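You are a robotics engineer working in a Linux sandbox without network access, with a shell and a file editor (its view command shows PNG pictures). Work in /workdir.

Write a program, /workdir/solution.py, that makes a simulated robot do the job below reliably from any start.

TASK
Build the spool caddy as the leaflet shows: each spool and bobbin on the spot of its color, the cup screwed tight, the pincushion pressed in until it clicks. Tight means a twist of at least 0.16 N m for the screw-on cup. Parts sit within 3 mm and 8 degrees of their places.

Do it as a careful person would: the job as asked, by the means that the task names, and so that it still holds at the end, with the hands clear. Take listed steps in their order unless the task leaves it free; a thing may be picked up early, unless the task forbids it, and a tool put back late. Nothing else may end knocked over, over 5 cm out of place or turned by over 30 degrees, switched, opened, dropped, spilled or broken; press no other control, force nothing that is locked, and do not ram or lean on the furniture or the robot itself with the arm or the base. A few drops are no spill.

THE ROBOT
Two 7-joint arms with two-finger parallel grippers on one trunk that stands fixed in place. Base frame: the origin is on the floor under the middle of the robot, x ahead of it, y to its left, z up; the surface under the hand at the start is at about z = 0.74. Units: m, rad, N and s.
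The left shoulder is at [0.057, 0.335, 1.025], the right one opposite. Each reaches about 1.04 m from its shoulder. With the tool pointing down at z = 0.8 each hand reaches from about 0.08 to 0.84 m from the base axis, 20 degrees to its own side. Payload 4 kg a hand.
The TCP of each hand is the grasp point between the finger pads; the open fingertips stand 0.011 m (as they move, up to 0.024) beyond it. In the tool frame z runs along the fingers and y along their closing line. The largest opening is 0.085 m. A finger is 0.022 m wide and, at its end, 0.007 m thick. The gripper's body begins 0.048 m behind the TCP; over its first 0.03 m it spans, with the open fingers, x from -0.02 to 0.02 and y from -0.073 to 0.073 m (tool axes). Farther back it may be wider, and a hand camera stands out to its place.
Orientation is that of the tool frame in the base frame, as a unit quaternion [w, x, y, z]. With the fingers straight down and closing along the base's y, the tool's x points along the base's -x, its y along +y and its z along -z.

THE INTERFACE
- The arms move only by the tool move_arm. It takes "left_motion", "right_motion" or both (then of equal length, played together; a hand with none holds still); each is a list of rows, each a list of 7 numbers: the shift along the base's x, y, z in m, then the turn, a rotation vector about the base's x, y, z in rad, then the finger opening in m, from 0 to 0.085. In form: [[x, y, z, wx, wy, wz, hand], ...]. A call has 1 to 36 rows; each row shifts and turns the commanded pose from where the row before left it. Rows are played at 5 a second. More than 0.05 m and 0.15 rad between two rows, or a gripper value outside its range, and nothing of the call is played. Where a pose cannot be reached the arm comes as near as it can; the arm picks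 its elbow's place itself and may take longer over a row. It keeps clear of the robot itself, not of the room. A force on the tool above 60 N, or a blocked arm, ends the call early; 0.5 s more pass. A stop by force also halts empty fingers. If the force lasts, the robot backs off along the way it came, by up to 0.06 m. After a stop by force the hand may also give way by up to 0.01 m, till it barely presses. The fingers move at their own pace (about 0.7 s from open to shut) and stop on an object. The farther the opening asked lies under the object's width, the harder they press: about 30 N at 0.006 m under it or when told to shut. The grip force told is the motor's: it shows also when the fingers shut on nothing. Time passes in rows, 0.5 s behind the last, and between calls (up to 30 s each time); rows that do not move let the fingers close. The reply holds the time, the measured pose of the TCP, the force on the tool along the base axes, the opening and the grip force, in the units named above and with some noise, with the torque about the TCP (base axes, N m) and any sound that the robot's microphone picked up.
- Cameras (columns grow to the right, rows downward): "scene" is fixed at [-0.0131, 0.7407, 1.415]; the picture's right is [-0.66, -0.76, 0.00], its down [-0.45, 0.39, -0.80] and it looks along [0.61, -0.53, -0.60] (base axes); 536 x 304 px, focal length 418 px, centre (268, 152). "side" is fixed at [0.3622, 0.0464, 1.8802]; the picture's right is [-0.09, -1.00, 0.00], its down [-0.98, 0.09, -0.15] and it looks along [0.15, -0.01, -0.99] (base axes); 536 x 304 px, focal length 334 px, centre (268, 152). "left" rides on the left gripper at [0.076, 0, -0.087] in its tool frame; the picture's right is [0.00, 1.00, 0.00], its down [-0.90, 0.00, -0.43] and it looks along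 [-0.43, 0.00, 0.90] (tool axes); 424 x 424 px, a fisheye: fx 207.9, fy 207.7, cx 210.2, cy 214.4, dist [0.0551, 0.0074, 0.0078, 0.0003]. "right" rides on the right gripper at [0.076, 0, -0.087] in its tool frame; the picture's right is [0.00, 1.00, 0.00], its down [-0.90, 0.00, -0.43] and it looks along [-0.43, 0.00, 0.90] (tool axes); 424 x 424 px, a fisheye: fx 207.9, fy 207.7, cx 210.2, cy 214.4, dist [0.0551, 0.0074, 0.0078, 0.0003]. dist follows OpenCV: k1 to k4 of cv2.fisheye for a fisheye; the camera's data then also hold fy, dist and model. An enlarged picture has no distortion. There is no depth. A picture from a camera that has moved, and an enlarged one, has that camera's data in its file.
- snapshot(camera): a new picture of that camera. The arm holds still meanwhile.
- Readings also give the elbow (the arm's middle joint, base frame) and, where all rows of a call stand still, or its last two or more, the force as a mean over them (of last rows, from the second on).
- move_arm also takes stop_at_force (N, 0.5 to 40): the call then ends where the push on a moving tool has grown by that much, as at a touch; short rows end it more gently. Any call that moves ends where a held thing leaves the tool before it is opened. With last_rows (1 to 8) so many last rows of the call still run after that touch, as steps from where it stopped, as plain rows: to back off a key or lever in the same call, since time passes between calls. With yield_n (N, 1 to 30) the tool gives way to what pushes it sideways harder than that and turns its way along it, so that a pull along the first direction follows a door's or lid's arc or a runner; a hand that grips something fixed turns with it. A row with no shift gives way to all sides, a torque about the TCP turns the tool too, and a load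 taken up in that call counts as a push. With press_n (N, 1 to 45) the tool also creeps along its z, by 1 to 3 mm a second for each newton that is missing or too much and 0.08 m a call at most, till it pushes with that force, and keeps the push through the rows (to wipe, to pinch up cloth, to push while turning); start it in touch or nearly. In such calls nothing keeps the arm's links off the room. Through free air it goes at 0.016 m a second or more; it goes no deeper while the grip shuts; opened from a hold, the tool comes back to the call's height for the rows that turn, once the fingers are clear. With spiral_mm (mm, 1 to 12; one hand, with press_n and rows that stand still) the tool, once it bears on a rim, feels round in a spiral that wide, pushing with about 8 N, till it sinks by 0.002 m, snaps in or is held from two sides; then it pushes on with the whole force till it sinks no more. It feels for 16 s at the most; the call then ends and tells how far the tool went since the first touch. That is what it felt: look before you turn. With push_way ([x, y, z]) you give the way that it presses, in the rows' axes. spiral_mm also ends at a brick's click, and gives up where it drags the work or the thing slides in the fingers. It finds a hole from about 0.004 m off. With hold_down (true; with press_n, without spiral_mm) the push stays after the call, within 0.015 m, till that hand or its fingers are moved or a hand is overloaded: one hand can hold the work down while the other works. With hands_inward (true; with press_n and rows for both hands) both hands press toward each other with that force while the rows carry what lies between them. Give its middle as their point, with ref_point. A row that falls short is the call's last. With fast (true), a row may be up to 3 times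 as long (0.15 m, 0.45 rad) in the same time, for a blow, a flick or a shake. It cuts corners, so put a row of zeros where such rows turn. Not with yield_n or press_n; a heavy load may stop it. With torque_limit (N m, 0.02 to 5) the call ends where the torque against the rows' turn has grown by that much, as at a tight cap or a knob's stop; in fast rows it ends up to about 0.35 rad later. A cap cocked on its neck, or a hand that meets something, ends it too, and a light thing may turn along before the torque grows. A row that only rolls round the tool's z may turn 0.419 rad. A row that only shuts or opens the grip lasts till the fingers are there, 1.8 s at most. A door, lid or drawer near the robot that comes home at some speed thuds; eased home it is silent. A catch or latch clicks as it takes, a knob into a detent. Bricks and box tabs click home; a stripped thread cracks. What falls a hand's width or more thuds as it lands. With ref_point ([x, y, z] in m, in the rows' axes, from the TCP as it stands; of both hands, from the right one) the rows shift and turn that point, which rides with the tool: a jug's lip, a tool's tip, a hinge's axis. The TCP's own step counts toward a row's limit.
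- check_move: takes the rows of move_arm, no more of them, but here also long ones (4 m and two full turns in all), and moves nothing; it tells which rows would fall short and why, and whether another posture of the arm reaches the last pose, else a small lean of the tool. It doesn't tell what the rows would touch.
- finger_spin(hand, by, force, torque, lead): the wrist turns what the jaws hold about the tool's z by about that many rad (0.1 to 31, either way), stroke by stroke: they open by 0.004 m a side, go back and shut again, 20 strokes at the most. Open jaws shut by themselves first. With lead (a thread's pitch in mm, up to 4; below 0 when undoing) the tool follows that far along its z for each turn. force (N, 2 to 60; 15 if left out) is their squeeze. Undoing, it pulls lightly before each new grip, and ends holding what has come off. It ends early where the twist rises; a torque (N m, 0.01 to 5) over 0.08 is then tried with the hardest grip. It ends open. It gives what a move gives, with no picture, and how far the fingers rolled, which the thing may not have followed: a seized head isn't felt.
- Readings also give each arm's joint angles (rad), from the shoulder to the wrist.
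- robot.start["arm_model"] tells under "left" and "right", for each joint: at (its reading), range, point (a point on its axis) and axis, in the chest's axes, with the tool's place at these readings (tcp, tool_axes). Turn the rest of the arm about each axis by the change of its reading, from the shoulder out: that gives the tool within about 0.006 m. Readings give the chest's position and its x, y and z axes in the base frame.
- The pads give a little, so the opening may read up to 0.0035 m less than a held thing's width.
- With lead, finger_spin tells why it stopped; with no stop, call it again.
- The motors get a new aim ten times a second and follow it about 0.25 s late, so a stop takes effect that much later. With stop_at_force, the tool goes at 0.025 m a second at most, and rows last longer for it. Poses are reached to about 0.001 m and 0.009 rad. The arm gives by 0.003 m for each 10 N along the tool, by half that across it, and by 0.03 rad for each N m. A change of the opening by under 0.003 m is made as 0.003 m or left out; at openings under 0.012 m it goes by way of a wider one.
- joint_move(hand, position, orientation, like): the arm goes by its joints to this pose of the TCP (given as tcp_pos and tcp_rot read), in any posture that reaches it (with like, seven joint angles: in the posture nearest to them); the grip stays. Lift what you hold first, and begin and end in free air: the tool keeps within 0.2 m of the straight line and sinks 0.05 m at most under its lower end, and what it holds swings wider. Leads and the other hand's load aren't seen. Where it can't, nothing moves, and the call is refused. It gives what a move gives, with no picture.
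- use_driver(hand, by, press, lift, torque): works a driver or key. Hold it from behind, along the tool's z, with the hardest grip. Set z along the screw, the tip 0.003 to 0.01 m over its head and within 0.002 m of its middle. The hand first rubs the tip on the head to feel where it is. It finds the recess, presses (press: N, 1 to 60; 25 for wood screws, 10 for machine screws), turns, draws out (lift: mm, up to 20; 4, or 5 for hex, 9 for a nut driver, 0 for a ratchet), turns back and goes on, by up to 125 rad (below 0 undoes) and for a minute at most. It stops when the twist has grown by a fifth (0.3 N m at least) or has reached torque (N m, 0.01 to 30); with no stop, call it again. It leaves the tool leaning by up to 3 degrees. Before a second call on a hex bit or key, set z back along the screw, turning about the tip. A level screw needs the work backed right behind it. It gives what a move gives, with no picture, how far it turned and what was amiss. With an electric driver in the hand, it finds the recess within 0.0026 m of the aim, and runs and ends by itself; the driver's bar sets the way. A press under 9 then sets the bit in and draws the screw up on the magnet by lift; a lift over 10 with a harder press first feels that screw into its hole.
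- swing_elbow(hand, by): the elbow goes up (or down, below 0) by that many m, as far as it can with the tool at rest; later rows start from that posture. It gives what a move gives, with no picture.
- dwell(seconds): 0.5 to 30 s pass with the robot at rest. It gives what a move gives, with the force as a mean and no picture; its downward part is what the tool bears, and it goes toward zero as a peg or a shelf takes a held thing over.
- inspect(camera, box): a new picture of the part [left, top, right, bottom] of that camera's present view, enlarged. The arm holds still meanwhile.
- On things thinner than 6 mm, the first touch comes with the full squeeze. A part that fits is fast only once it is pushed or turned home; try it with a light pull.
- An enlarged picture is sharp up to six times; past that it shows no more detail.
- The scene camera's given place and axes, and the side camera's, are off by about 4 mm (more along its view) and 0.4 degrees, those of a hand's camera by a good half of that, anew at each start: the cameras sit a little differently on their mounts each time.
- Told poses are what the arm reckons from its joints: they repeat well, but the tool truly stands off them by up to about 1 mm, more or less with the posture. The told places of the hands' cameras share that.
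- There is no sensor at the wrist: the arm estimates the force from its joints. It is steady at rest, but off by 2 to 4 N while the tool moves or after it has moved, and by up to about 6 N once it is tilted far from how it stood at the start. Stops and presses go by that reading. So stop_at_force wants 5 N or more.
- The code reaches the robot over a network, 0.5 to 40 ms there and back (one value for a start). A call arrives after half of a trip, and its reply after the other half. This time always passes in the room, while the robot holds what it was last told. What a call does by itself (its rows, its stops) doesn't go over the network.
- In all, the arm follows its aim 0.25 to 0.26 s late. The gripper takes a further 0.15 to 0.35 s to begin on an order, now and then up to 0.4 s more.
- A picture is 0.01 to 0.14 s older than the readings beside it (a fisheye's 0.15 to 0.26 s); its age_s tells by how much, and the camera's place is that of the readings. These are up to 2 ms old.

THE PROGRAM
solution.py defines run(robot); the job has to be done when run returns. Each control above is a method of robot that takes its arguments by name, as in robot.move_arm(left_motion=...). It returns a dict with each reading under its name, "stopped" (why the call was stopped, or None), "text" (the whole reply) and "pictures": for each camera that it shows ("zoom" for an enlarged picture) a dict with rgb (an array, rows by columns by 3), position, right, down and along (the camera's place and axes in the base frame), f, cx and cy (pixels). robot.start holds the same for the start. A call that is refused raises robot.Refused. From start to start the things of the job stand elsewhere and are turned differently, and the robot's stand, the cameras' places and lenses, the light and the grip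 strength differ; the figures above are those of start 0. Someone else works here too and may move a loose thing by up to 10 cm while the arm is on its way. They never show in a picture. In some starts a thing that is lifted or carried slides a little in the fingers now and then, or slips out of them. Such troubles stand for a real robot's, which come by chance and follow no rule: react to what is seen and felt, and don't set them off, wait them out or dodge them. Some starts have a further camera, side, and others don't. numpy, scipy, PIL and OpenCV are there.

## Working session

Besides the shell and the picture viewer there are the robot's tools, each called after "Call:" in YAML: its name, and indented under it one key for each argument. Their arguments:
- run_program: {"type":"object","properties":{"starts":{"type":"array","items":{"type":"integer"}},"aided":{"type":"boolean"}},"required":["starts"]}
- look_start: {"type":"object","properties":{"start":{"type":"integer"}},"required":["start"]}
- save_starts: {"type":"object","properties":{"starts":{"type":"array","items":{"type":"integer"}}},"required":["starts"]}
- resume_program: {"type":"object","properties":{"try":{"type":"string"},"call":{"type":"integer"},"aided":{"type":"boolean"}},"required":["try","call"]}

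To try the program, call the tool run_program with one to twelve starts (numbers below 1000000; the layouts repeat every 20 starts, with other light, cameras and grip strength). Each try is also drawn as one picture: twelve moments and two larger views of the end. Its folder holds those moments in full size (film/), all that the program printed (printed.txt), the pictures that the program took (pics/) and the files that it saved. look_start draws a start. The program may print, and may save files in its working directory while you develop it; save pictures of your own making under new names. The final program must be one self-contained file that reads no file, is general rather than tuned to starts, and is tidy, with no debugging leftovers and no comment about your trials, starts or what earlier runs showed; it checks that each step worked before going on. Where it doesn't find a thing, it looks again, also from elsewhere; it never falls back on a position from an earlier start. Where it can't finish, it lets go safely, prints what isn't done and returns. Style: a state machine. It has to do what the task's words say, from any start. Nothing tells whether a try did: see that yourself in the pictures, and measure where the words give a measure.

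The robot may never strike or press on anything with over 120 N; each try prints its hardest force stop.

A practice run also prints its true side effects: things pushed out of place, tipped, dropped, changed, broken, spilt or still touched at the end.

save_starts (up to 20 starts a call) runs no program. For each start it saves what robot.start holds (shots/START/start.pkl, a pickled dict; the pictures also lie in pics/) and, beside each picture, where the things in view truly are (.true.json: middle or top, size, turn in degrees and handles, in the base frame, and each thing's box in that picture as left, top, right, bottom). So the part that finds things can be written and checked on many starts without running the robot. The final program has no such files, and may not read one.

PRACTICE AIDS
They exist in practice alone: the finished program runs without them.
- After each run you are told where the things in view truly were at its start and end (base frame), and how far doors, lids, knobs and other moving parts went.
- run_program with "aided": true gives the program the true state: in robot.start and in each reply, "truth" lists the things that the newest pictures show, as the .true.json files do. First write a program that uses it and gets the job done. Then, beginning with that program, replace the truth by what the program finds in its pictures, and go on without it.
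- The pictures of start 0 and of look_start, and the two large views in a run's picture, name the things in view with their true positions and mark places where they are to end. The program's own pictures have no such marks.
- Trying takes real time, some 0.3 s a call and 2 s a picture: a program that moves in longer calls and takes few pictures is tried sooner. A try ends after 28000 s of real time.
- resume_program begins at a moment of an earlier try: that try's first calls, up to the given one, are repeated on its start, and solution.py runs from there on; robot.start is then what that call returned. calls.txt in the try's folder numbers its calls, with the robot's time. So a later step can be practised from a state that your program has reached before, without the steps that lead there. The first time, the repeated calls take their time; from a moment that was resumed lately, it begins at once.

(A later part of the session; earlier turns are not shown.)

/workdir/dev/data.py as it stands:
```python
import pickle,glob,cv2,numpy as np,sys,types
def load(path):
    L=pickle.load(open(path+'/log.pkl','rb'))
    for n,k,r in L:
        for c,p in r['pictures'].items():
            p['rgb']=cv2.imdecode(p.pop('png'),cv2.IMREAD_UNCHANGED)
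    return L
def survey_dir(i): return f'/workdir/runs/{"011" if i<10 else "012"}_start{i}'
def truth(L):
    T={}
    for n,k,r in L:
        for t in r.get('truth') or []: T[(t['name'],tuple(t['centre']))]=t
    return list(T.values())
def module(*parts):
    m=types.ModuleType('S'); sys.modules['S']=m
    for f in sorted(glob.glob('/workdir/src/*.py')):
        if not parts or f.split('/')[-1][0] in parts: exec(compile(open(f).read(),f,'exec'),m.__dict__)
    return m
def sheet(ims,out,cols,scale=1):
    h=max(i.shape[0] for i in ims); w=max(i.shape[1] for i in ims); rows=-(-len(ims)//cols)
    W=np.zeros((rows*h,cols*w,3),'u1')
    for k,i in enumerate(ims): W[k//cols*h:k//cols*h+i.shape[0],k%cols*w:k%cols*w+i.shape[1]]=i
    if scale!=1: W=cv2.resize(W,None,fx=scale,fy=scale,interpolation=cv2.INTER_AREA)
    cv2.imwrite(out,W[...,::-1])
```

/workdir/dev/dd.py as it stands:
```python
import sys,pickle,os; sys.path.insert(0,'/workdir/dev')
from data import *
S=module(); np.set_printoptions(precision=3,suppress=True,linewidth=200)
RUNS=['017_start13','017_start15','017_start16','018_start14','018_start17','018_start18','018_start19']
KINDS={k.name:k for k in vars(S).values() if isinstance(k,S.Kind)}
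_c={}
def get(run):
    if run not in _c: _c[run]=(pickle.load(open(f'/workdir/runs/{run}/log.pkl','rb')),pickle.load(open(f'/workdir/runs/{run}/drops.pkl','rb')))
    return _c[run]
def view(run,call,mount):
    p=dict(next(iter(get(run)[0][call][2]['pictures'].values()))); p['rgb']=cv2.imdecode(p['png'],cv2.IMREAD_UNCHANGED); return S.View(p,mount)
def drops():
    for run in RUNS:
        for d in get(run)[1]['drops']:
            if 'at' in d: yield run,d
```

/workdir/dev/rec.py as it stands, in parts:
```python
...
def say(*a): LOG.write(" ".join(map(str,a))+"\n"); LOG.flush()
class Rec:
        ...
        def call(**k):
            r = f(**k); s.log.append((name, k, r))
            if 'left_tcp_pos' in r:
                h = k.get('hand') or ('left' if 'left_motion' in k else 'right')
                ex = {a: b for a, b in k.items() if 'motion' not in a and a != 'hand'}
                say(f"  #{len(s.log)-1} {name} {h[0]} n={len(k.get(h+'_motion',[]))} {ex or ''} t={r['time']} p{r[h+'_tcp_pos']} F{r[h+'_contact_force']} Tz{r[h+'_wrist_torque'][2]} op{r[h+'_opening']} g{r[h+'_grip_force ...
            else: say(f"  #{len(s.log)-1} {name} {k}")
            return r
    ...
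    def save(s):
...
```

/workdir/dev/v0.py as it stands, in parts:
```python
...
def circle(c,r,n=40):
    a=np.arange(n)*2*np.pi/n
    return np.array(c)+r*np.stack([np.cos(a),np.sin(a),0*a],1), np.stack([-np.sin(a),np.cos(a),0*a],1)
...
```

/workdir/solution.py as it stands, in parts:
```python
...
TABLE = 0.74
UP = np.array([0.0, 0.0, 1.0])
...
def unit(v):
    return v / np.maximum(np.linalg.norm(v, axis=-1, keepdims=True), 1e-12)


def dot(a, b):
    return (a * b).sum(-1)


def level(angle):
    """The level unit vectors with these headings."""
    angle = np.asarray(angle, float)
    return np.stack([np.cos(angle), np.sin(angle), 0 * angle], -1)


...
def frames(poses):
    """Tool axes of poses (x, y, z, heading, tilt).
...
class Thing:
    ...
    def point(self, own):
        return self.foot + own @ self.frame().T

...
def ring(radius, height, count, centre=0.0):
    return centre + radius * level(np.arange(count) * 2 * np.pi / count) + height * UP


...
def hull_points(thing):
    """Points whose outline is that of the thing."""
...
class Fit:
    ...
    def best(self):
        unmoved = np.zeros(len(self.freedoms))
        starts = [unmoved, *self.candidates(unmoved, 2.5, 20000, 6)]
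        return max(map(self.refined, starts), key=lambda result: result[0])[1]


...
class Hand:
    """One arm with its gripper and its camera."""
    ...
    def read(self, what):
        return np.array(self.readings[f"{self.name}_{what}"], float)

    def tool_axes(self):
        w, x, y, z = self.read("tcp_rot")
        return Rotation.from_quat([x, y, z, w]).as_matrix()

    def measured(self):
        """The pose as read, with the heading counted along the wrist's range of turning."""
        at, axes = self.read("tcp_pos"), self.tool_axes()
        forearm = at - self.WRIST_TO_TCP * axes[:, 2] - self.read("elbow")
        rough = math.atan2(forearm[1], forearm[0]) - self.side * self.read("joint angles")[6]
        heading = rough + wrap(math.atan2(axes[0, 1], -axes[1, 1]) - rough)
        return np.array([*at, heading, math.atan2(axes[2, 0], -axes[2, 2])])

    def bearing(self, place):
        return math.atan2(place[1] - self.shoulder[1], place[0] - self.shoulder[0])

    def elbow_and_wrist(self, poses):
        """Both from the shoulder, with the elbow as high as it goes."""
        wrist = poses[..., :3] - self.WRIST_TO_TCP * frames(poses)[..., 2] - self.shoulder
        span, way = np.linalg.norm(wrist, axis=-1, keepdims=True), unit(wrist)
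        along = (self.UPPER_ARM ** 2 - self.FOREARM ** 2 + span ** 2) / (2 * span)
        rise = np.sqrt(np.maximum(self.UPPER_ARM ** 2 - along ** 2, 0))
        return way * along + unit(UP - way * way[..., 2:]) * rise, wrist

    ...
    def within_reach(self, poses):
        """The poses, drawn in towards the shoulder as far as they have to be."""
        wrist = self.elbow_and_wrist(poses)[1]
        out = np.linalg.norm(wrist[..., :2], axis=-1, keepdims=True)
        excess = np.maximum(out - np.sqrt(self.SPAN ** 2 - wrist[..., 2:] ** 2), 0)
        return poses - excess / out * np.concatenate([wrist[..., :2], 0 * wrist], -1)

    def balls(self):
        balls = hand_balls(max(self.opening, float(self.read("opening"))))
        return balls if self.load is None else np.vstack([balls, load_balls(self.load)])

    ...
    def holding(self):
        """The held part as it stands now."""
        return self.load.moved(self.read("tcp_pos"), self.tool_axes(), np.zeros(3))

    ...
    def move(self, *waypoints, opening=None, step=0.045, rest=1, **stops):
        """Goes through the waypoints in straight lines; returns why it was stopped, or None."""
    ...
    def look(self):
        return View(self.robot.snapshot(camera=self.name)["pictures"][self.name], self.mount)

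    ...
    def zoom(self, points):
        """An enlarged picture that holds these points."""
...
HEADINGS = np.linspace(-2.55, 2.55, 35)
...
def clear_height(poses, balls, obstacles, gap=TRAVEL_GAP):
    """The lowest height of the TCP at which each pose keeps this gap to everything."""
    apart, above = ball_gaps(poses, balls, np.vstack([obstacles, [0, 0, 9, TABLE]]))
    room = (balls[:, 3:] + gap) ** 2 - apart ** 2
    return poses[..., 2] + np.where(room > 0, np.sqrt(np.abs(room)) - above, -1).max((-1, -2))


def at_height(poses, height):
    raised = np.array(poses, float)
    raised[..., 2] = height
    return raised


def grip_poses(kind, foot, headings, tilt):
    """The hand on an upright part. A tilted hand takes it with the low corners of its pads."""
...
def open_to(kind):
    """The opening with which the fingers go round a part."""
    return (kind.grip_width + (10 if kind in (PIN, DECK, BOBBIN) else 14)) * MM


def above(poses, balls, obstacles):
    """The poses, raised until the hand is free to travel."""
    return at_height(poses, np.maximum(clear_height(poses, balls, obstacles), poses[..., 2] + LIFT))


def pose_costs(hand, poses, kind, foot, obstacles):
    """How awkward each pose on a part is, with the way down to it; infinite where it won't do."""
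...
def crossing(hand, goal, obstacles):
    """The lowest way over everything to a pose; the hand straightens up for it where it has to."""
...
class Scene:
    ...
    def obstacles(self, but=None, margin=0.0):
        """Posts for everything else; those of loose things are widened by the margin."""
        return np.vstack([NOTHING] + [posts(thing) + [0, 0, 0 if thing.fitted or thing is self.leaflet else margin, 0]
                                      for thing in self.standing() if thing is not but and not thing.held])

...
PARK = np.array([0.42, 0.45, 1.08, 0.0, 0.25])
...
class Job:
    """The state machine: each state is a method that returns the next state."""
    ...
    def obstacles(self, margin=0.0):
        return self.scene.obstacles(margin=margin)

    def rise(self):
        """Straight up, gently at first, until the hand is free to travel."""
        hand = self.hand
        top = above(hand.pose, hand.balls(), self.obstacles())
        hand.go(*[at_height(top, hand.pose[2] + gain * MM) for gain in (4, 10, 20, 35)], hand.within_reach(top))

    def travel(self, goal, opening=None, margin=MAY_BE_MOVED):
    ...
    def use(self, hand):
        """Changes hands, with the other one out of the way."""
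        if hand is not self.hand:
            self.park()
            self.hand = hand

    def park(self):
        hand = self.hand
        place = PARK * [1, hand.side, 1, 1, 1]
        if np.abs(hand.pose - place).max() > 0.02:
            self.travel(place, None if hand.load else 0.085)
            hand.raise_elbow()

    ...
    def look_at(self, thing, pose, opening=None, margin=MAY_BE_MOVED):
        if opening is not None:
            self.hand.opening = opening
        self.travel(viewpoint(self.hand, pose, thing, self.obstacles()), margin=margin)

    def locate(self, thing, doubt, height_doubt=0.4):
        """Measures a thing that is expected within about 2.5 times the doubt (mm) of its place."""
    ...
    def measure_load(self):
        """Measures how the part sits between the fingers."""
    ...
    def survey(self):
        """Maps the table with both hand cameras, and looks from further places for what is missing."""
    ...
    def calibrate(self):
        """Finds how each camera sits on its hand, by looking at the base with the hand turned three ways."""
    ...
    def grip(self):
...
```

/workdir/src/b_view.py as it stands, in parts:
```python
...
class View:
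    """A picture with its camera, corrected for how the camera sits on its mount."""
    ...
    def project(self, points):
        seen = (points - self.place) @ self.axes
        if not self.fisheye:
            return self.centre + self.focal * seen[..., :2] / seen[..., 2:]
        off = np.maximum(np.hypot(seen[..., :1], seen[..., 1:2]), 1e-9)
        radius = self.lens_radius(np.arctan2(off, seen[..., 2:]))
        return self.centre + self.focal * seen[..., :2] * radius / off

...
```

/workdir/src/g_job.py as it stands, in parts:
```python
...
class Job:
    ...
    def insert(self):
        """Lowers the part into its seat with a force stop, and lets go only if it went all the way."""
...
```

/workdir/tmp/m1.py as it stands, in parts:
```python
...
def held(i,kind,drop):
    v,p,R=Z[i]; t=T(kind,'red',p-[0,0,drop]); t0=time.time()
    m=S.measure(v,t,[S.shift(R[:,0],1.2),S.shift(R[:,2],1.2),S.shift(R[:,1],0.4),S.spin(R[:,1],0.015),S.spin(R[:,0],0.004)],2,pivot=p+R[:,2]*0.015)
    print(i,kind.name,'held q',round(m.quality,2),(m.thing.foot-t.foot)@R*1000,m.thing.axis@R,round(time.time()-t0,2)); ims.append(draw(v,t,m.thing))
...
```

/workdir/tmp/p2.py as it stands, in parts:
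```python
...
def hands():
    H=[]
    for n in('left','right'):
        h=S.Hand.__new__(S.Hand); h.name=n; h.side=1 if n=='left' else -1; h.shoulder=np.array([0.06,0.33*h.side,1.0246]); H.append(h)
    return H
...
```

```bash
cd /workdir && cat > dev/steep.py <<'EOF'
def ease(self, poses, parts=False):
    axes = frames(poses)
    elbow, wrist = self.elbow_and_wrist(poses)
    span, forearm = np.linalg.norm(wrist, axis=-1), unit(wrist - elbow)
    hinge = unit(np.cross(axes[..., 2], forearm))
    bend = np.arccos(np.clip(dot(forearm, axes[..., 2]), -1, 1))
    twist = np.arccos(np.clip(dot(hinge, unit(np.cross(wrist, UP))), -1, 1))
    roll = np.arccos(np.clip(dot(hinge, axes[..., 1]), -1, 1))
    across = np.minimum(self.side * poses[..., 1], self.side * (wrist + self.shoulder)[..., 1])
    if parts: return span,bend,twist,roll
    return np.min([(self.SPAN - span) * 10, (span - 0.28) * 10, (across + 0.3) * 10, bend - 0.35, 1.9 - bend, 2.4 - twist, 2.6 - roll], axis=0)
Hand.ease=ease
def run(robot):
    rec=Rec(robot); job=Job(rec); rng=np.random.default_rng(int(robot.start['left_tcp_pos'][0]*1e4)); INFO=[]
    try:
        job.survey(); job.calibrate(); sc=job.scene; home={}
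        for hand in job.hands:
            job.use(hand); job.park(); home[hand]=(hand.read('tcp_pos').tolist(),hand.read('tcp_rot').tolist(),hand.read('joint angles').tolist()); say('HOME',home[hand])
        def sample(hand,lo,hi,near=None):
            for _ in range(5000):
                spot=np.array([rng.uniform(0.35,0.9),hand.side*rng.uniform(-0.25,0.45),TABLE]); ob=job.obstacles()
                if near is not None and (np.linalg.norm(ob[:,:2]-spot[:2],axis=1)-ob[:,2]).min()<0.09: continue
                pose=np.array([*spot[:2],0.78,hand.bearing(spot)+rng.uniform(-2.55,2.55),rng.uniform(lo,hi)])
                if hand.ease(pose)<0: continue
                if near is not None and clear_height(pose,hand.balls(),ob,0.002)>0.785: continue
                pose=above(pose,hand.balls(),ob)
                if hand.ease(pose)>0 and hand.ease(crossing(hand,pose,ob)).min()>-0.05: return pose
        for hand in job.hands[::-1]:
            job.use(hand)
            for i in range(24):
                pose=sample(hand,*((0.85,1.35) if i%2 else (-0.7,-0.2)))
                try: job.travel(pose,margin=0); ok='ok'
                except Trouble as e: ok='FAIL'
                say('POSE',hand.name[0],ok,np.round(pose-[0,0,0,hand.bearing(pose),0],2).tolist(),np.round(ease(hand,pose,True),2).tolist(),np.round(hand.read('joint angles'),2).tolist(),'elb %.2f'%(hand.read('elbow')[2]-hand.elbow_and_wrist(pose)[0][2]-hand.shoulder[2]),'err %.1f %.3f'%(1000*np.linalg.norm((hand.measured()-pose)[:3]),np.abs((hand.measured()-pose)[3:]).max()))
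                if ok=='FAIL':
                    hand.move(at_height(hand.pose,1.0))
                    p,o,q=home[hand]; hand.call('joint_move',hand=hand.name,position=p,orientation=o,like=q); hand.pose,hand.axes=hand.measured(),hand.tool_axes()
        for part in (sc.cup,sc.cushion,sc.deck):
            job.part=part; best=None
            for tilt in (-0.6,-0.45,-0.3,-0.15,0,0.2,0.4,0.6):
                for hand in job.hands:
                    picks=grip_poses(part.kind,part.foot,hand.bearing(part.foot)+HEADINGS,tilt); c=pose_costs(hand,picks,part.kind,part.foot,sc.obstacles(part))
                    if np.isfinite(c.min()) and best is None: best=hand,picks[np.argmin(c)]
            job.use(best[0]); hand=job.hand; job.pick=best[1]
            job.look_at(part,job.pick,open_to(part.kind)); f=job.locate(part,4).thing; part.foot=np.array([*f.foot[:2],TABLE]); job.grip(); job.measure_load()
            job.travel(np.array([0.6,0.06*hand.side,0.98,-1.57*hand.side,1.2]),margin=0)
            other=[h for h in job.hands if h is not hand][0]; held=hand.holding()
            for p in ([0.6,-0.2*hand.side,1.13,1.57*hand.side,0.9],[0.6,-0.27*hand.side,1.0,1.57*hand.side,1.1]):
                other.opening=0.085; other.move(np.array([0.6,-0.3*hand.side,1.13,1.0*hand.side,0.6]),np.array(p),rest=2); other.zoom(hull_points(held)+0); 
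                INFO.append(dict(kind=part.kind.name,call=len(rec.log)-1,mount=other.mount.copy(),foot=held.foot,axis=held.axis))
            other.move(np.array([0.6,-0.3*hand.side,1.13,1.0*hand.side,0.6]),PARK*[1,other.side,1,1,1])
            pose=sample(hand,1.2,1.35,True); job.travel(pose,margin=0); hand.move(at_height(pose,0.74),stop_at_force=8); held=hand.holding()
            hand.move(hand.pose,opening=0.085,rest=1); hand.load=None; part.held=False; part.foot=np.array([*held.point(0.015*UP)[:2],TABLE]); job.rise(); rec.dwell(seconds=4)
            say('REL',part,math.acos(held.axis[2]))
            for dh in (0,1.0):
                b=hand.bearing(part.foot)+dh; p=hand.within_reach(np.array([*(part.foot[:2]-0.06*level(b)[:2]),0.9,b,0.3])); job.travel(above(p-[0,0,0.07,0,0],hand.balls(),job.obstacles()),margin=0)
                hand.look(); hand.zoom(part.foot+ring(0.06,0.02,8)); INFO.append(dict(kind=part.kind.name,call=len(rec.log)-1,mount=hand.mount.copy(),foot=part.foot))
    except Exception: say(traceback.format_exc()); raise
    finally:
        rec.save(); pickle.dump(INFO,open('info.pkl','wb'))
EOF
export LC_ALL=C; cat src/*.py dev/rec.py dev/steep.py > solution.py; python3 -m py_compile solution.py; rm -rf __pycache__
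```

```text
(no output)
```

Call:
run_program:
  starts: [19,16]

```text
start 19: the program crashed; ended at 440 s after 107 calls; force stops 0; side effects: cad cup is still touched; picture: runs/019_start19/film.png
truly, at the start (base frame, m): caddy base middle [0.604, -0.014, 0.815], turned -70.0 degrees; spool pin middle [0.609, 0.283, 0.778], turned -94.0 degrees; quilting spool middle [0.766, 0.418, 0.762], turned -116.0 degrees; plastic bobbin middle [0.608, -0.498, 0.746], turned -28.0 degrees; spool pin middle [0.606, 0.247, 0.778], turned -94.0 degrees; quilting spool middle [0.708, 0.344, 0.762], turned 28.0 degrees; plastic bobbin middle [0.533, -0.217, 0.746], turned -67.0 degrees; spool pin middle [0.604, 0.211, 0.778], turned -94.0 degrees; quilting spool middle [0.676, 0.252, 0.762], turned 28.0 degrees; plastic bobbin middle [0.509, -0.431, 0.746], turned 77.0 degrees; spool pin middle [0.601, 0.175, 0.778], turned -94.0 degrees; quilting spool middle [0.757, 0.278, 0.762], turned -110.0 degrees; plastic bobbin middle [0.617, -0.361, 0.746], turned -71.0 degrees; spool pin middle [0.599, 0.139, 0.778], turned -94.0 degrees; quilting spool middle [0.493, 0.17, 0.762], turned 11.0 degrees; plastic bobbin middle [0.529, -0.286, 0.746], turned -2.0 degrees
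truly, at the end (base frame, m): caddy base middle [0.604, -0.014, 0.815], turned -70.0 degrees; spool pin middle [0.609, 0.283, 0.778], turned -94.0 degrees; quilting spool middle [0.766, 0.418, 0.762], turned -116.0 degrees; plastic bobbin middle [0.608, -0.498, 0.746], turned -28.0 degrees; spool pin middle [0.606, 0.247, 0.778], turned -94.0 degrees; quilting spool middle [0.708, 0.344, 0.762], turned 28.0 degrees; plastic bobbin middle [0.533, -0.217, 0.746], turned -67.0 degrees; spool pin middle [0.604, 0.211, 0.778], turned -94.0 degrees; quilting spool middle [0.676, 0.252, 0.762], turned 28.0 degrees; plastic bobbin middle [0.509, -0.431, 0.746], turned 77.0 degrees; spool pin middle [0.601, 0.175, 0.778], turned -94.0 degrees; quilting spool middle [0.757, 0.278, 0.762], turned -110.0 degrees; plastic bobbin middle [0.617, -0.361, 0.746], turned -71.0 degrees; spool pin middle [0.599, 0.139, 0.778], turned -94.0 degrees; quilting spool middle [0.493, 0.17, 0.762], turned 11.0 degrees; plastic bobbin middle [0.529, -0.286, 0.746], turned -2.0 degrees
Traceback (most recent call last):
  File "solution.py", line 1559, in run
    pose=sample(hand,1.2,1.35,True); job.travel(pose,margin=0); hand.move(at_height(pose,0.74),stop_at_force=8); held=hand.holding()
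                                     ~~~~~~~~~~^^^^^^^^^^^^^^^
  File "solution.py", line 1119, in travel
    hand.go(*first, *rows, *last, goal, rest=2)
    ~~~~~~~^^^^^^^^^^^^^^^^^^^^^^^^^^^^^^^^^^^^
  File "solution.py", line 735, in go
    raise Trouble(f"the {self.name} arm fell short of its pose")
<run_path>.Trouble: the left arm fell short of its pose

start 16: the program crashed; ended at 530 s after 136 calls; force stops 0; side effects: cad cushion is still touched; picture: runs/019_start16/film.png
truly, at the start (base frame, m): caddy base middle [0.544, -0.007, 0.815], turned 86.0 degrees; spool pin middle [0.659, 0.31, 0.778], turned -86.0 degrees; quilting spool middle [0.917, 0.333, 0.762], turned -146.0 degrees; plastic bobbin middle [0.718, -0.387, 0.746], turned 109.0 degrees; spool pin middle [0.662, 0.274, 0.778], turned -86.0 degrees; quilting spool middle [0.587, 0.157, 0.762], turned -100.0 degrees; plastic bobbin middle [0.486, -0.146, 0.746], turned 140.0 degrees; spool pin middle [0.665, 0.238, 0.778], turned -86.0 degrees; quilting spool middle [0.574, 0.33, 0.762], turned -15.0 degrees; plastic bobbin middle [0.884, -0.458, 0.746], turned -132.0 degrees; spool pin middle [0.667, 0.202, 0.778], turned -86.0 degrees; quilting spool middle [0.792, 0.374, 0.762], turned -150.0 degrees; plastic bobbin middle [0.554, -0.317, 0.746], turned -110.0 degrees; spool pin middle [0.67, 0.166, 0.778], turned -86.0 degrees; quilting spool middle [0.787, -0.02, 0.762], turned 37.0 degrees; plastic bobbin middle [0.684, -0.066, 0.746], turned 62.0 degrees
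truly, at the end (base frame, m): caddy base middle [0.544, -0.007, 0.815], turned 86.0 degrees; spool pin middle [0.659, 0.31, 0.778], turned -86.0 degrees; quilting spool middle [0.917, 0.333, 0.762], turned -146.0 degrees; plastic bobbin middle [0.718, -0.387, 0.746], turned 109.0 degrees; spool pin middle [0.662, 0.274, 0.778], turned -86.0 degrees; quilting spool middle [0.587, 0.157, 0.762], turned -100.0 degrees; plastic bobbin middle [0.486, -0.146, 0.746], turned 140.0 degrees; spool pin middle [0.665, 0.238, 0.778], turned -86.0 degrees; quilting spool middle [0.574, 0.33, 0.762], turned -15.0 degrees; plastic bobbin middle [0.884, -0.458, 0.746], turned -132.0 degrees; spool pin middle [0.667, 0.202, 0.778], turned -86.0 degrees; quilting spool middle [0.792, 0.374, 0.762], turned -150.0 degrees; plastic bobbin middle [0.554, -0.317, 0.746], turned -110.0 degrees; spool pin middle [0.67, 0.166, 0.778], turned -86.0 degrees; quilting spool middle [0.787, -0.02, 0.762], turned 37.0 degrees; plastic bobbin middle [0.684, -0.066, 0.746], turned 62.0 degrees
Traceback (most recent call last):
  File "solution.py", line 1559, in run
    pose=sample(hand,1.2,1.35,True); job.travel(pose,margin=0); hand.move(at_height(pose,0.74),stop_at_force=8); held=hand.holding()
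                                     ~~~~~~~~~~^^^^^^^^^^^^^^^
  File "solution.py", line 1119, in travel
    hand.go(*first, *rows, *last, goal, rest=2)
    ~~~~~~~^^^^^^^^^^^^^^^^^^^^^^^^^^^^^^^^^^^^
  File "solution.py", line 735, in go
    raise Trouble(f"the {self.name} arm fell short of its pose")
<run_path>.Trouble: the left arm fell short of its pose
```

```bash
cd /workdir && grep -h "^HOME" runs/019_start19/log.txt; cat runs/019_start1[69]/log.txt | grep "^POSE" | python3 -c "
import sys,re,ast
R=[]
for l in sys.stdin:
    a=re.findall(r'\[[^]]*\]',l); p,m,q=map(ast.literal_eval,a); elb=float(l.split('elb ')[1].split()[0]); err=l.split('err ')[1].strip()
    R.append((l[5],l.split()[2],p,m,q,elb,err))
print(len(R),sum(r[1]!='ok' for r in R))
for r in R:
    if r[2][4]>0 or r[1]!='ok': print(r[0],r[1],r[2][:2],r[2][3:],r[3],r[4][2:],r[5],r[6])
" | sed 's/, / /g' | sort -k2,2 -s | cut -c1-130; tail -30 runs/019_start16/log.txt | grep "move_arm l" | tail -3 | cut -c1-170;  tail -30 runs/019_start19/log.txt | grep "move_arm l" | tail -3 | cut -c1-170
```

```text
HOME ([0.4203, 0.45, 1.08], [0.0, 0.992, 0.0, 0.124], [-0.372, 0.002, 0.031, 1.778, -0.106, 1.134, 0.438])
HOME ([0.4203, -0.4498, 1.0801], [0.001, 0.992, 0.0, 0.124], [-1.669, 0.131, -1.386, 1.752, 0.066, 1.127, 0.278])
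96 0
r ok [0.85 -0.16] [-0.73 1.03] [0.63 0.86 1.32 1.9] [0.26 1.08 1.09 0.74 -1.82] -0.0 0.6 0.002
r ok [0.38 0.06] [1.78 1.05] [0.62 1.64 0.76 2.5] [-1.48 1.15 0.5 1.5 1.63] -0.19 0.5 0.003
r ok [0.4 0.08] [-1.56 1.03] [0.59 1.48 0.88 2.44] [-0.03 1.27 0.91 1.5 -2.45] -0.0 1.0 0.003
r ok [0.87 -0.3] [0.73 1.33] [0.62 1.05 1.79 2.39] [-1.43 1.11 0.24 0.38 1.47] -0.18 0.4 0.002
r ok [0.45 -0.01] [-1.4 0.85] [0.52 1.18 0.9 2.44] [0.25 1.61 0.74 1.08 -2.33] -0.0 1.1 0.004
r ok [0.53 -0.19] [-1.88 0.87] [0.61 1.56 0.63 2.5] [0.41 1.23 0.35 1.45 -2.3] -0.01 0.5 0.004
r ok [0.9 -0.17] [-0.39 1.16] [0.6 0.53 1.8 2.09] [0.83 1.25 0.93 0.08 -1.77] -0.05 0.5 0.008
r ok [0.61 0.07] [-1.33 1.26] [0.68 1.55 1.2 2.19] [0.56 0.83 0.7 1.35 -2.05] -0.02 0.7 0.004
r ok [0.4 0.11] [1.48 0.99] [0.59 1.4 0.91 2.39] [-1.46 1.28 0.52 1.18 1.43] -0.19 1.0 0.007
r ok [0.67 0.24] [-0.85 0.87] [0.7 1.01 0.94 1.53] [0.12 0.63 0.83 0.97 -1.51] 0.0 0.7 0.005
r ok [0.6 -0.04] [-1.57 1.07] [0.67 1.68 0.94 2.17] [0.24 0.86 0.76 1.61 -2.1] -0.0 0.7 0.005
r ok [0.67 -0.11] [-1.33 1.35] [0.65 1.61 1.25 2.26] [0.73 1.01 0.64 1.3 -2.04] -0.04 0.4 0.002
l ok [0.8 0.28] [-0.56 0.9] [0.55 0.59 1.55 2.11] [-0.81 1.44 -0.08 0.16 1.08] -0.06 0.8 0.006
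l ok [0.6 0.08] [1.38 1.23] [0.61 1.58 1.12 2.28] [0.61 1.2 0.68 1.31 -2.07] -0.03 0.6 0.004
l ok [0.59 0.43] [-1.34 1.01] [0.54 1.28 1.02 2.47] [-0.93 1.48 -0.17 0.9 1.87] -0.09 0.8 0.005
l ok [0.76 0.34] [1.34 1.34] [0.7 1.63 1.27 2.1] [0.93 0.61 0.37 1.41 -1.87] -0.04 0.5 0.003
l ok [0.78 0.24] [-0.97 1.2] [0.62 1.18 1.43 2.28] [-0.9 1.14 -0.48 0.73 1.9] -0.08 0.4 0.002
l ok [0.66 0.37] [1.41 1.28] [0.63 1.59 1.14 2.39] [1.06 1.13 0.19 1.21 -1.89] -0.09 0.3 0.002
l ok [0.38 -0.13] [-1.55 1.32] [0.63 1.75 1.07 2.38] [-0.77 1.07 -0.46 1.45 2.07] -0.05 0.8 0.003
l ok [0.62 -0.21] [-1.05 1.35] [0.69 1.35 1.45 2.11] [-0.83 0.69 -0.6 1.07 1.93] -0.04 0.4 0.002
l ok [0.79 0.13] [1.17 1.19] [0.7 1.4 1.23 1.98] [0.9 0.65 0.31 1.18 -1.74] -0.04 0.6 0.008
l ok [0.62 -0.22] [0.84 1.17] [0.63 1.03 1.48 2.17] [0.76 1.09 0.7 0.65 -1.9] -0.04 0.5 0.003
l ok [0.82 0.21] [-1.11 1.33] [0.7 1.41 1.38 2.0] [-1.4 0.63 0.09 1.12 1.61] -0.1 0.3 0.002
l ok [0.75 0.1] [-0.82 1.02] [0.57 0.91 1.43 2.22] [-1.15 1.33 0.28 0.43 1.16] -0.13 0.5 0.004
r ok [0.55 -0.24] [1.52 0.99] [0.55 1.37 0.88 2.51] [-1.7 1.44 0.8 1.29 1.24] -0.28 0.7 0.003
r ok [0.87 -0.14] [-0.6 1.35] [0.61 0.9 1.83 2.24] [-0.08 1.18 1.88 0.93 -2.22] -0.0 0.3 0.003
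r ok [0.55 0.21] [1.14 1.11] [0.67 1.31 1.19 2.06] [-1.54 0.83 0.52 1.06 1.39] -0.15 0.6 0.002
r ok [0.43 -0.0] [-1.84 0.96] [0.61 1.61 0.69 2.5] [-0.11 1.18 0.76 1.65 -2.54] -0.0 0.6 0.004
r ok [0.69 0.21] [0.52 1.09] [0.61 0.66 1.74 2.19] [-1.25 1.17 1.05 0.23 0.34] -0.14 0.4 0.002
r ok [0.64 -0.24] [-1.37 0.91] [0.59 1.28 0.93 2.29] [-0.16 1.29 1.04 1.37 -2.33] -0.0 1.0 0.000
r ok [0.77 0.13] [0.69 1.17] [0.66 0.86 1.56 2.08] [-1.44 0.92 0.6 0.48 1.06] -0.15 0.2 0.003
r ok [0.81 -0.32] [0.97 0.87] [0.65 1.02 1.03 1.86] [-1.25 0.98 0.49 0.84 1.1] -0.12 0.3 0.002
r ok [0.76 -0.29] [0.63 0.99] [0.52 0.74 1.7 2.39] [-1.04 1.58 0.5 0.1 0.74] -0.11 0.4 0.001
r ok [0.89 -0.13] [0.33 1.09] [0.62 0.42 1.42 1.64] [-0.73 1.15 0.08 0.17 0.59] -0.04 0.1 0.006
r ok [0.69 -0.13] [0.6 0.88] [0.48 0.64 1.67 2.36] [-0.89 1.72 0.08 0.05 0.99] -0.07 0.3 0.002
r ok [0.79 -0.23] [1.07 1.03] [0.65 1.19 1.15 2.01] [-0.94 0.95 -0.14 0.9 1.59] -0.07 0.8 0.003
l ok [0.53 -0.22] [0.83 1.1] [0.57 0.98 1.52 2.33] [0.8 1.39 0.75 0.5 -2.0] -0.05 0.6 0.002
l ok [0.6 -0.24] [0.63 1.08] [0.59 0.77 1.66 2.24] [0.83 1.32 0.77 0.27 -1.87] -0.06 0.7 0.002
l ok [0.67 -0.18] [-0.71 1.2] [0.61 0.93 1.66 2.27] [-1.12 1.19 -0.18 0.35 1.57] -0.12 0.3 0.001
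l ok [0.59 0.33] [1.61 1.14] [0.61 1.6 0.91 2.47] [1.32 1.22 -0.24 1.33 -1.69] -0.15 0.3 0.002
l ok [0.44 0.04] [-2.04 1.08] [0.65 1.85 0.65 2.53] [-0.68 0.95 -0.15 1.71 2.22] -0.04 0.6 0.005
l ok [0.67 0.37] [1.29 0.85] [0.6 1.21 0.93 2.18] [1.27 1.29 -0.4 1.0 -1.33] -0.13 0.7 0.002
l ok [0.74 0.1] [-1.11 1.19] [0.65 1.3 1.3 2.19] [-0.84 0.98 -0.46 0.96 1.89] -0.06 0.9 0.004
l ok [0.63 0.09] [-1.34 1.24] [0.62 1.51 1.16 2.38] [-0.83 1.11 -0.41 1.16 2.02] -0.06 0.5 0.003
l ok [0.8 0.28] [0.8 1.15] [0.58 0.98 1.58 2.34] [1.19 1.34 -0.07 0.39 -1.4] -0.13 0.7 0.003
l ok [0.89 0.45] [-0.86 1.12] [0.69 1.03 1.28 1.84] [-0.51 0.66 -0.75 0.88 1.72] -0.02 0.6 0.003
l ok [0.83 0.28] [-0.95 1.04] [0.65 1.07 1.24 2.0] [-0.57 0.97 -0.66 0.83 1.8] -0.02 0.5 0.008
l ok [0.68 0.27] [-1.2 1.21] [0.58 1.36 1.26 2.44] [-0.35 1.31 -0.99 1.16 2.34] -0.01 0.4 0.003
  #129 move_arm l n=20  t=511.3 p[0.5998, 0.0595, 0.981] F[3.9, 3.2, -1.2] Tz-0.8 op0.052 g31.6 q[-0.62, 1.35, -1.43, 1.47, 0.18, 0.76, 1.34]  
  #135 move_arm l n=36  t=529.4 p[0.3848, -0.2345, 0.9582] F[0.0, -0.1, -3.8] Tz0.02 op0.052 g32.0 q[1.54, 0.94, 0.11, 1.22, 1.09, 1.3, -2.1]  
  #136 move_arm l n=6  t=530.2 p[0.3839, -0.2347, 0.955] F[-0.8, -0.9, -3.3] Tz0.19 op0.052 g32.2 q[1.54, 0.95, 0.11, 1.22, 1.09, 1.3, -2.1]  
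  #100 move_arm l n=28  t=419.6 p[0.5996, 0.0602, 0.9801] F[-0.5, -2.4, -1.8] Tz0.08 op0.0488 g37.9 q[-0.59, 1.2, -1.2, 1.48, -0.2, 0.77, 1.63]  
  #106 move_arm l n=36  t=438.2 p[0.36, -0.1474, 0.85] F[0.9, -0.2, -2.9] Tz0.28 op0.0488 g39.0 q[1.34, 0.83, 0.23, 1.34, 0.25, 1.05, -1.83]  
  #107 move_arm l n=9  t=439.7 p[0.3597, -0.1479, 0.85] F[-0.1, -2.4, -1.9] Tz0.55 op0.0488 g38.8 q[1.61, 1.04, 0.42, 1.24, 0.49, 1.24, -2.11]  
```

```bash
cd /workdir && python3 - <<'EOF'
import sys; sys.path.insert(0,'/workdir/dev')
from dd import *
ims=[]
for run in ('019_start16','019_start19'):
    L=pickle.load(open(f'runs/{run}/log.pkl','rb'))
    for d in pickle.load(open(f'runs/{run}/info.pkl','rb')):
        p=dict(L[d['call']][2]['pictures']['zoom']); p['rgb']=cv2.imdecode(p['png'],cv2.IMREAD_UNCHANGED); v=S.View(p,d['mount'])
        im=cv2.resize(v.rgb,(480,480),interpolation=cv2.INTER_CUBIC)
        if 'axis' in d:
            across=S.unit(np.cross(d['axis'],d['foot']-v.place))
            for h in range(0,41,5):
                for r in range(-25,26,5):
                    u=(v.project(d['foot']+d['axis']*h/1000+across*r/1000)+0.5)*480/v.rgb.shape[0]-0.5; cv2.circle(im,tuple((u*16).astype(int)),16,(0,255,0) if h and r else (255,0,255),-1,cv2.LINE_AA,4)
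        ims.append(im)
sheet(ims,'tmp/a.png',4)
EOF
grep REL runs/019_start16/log.txt
```

```text
REL cup 1.8217355839673184
```

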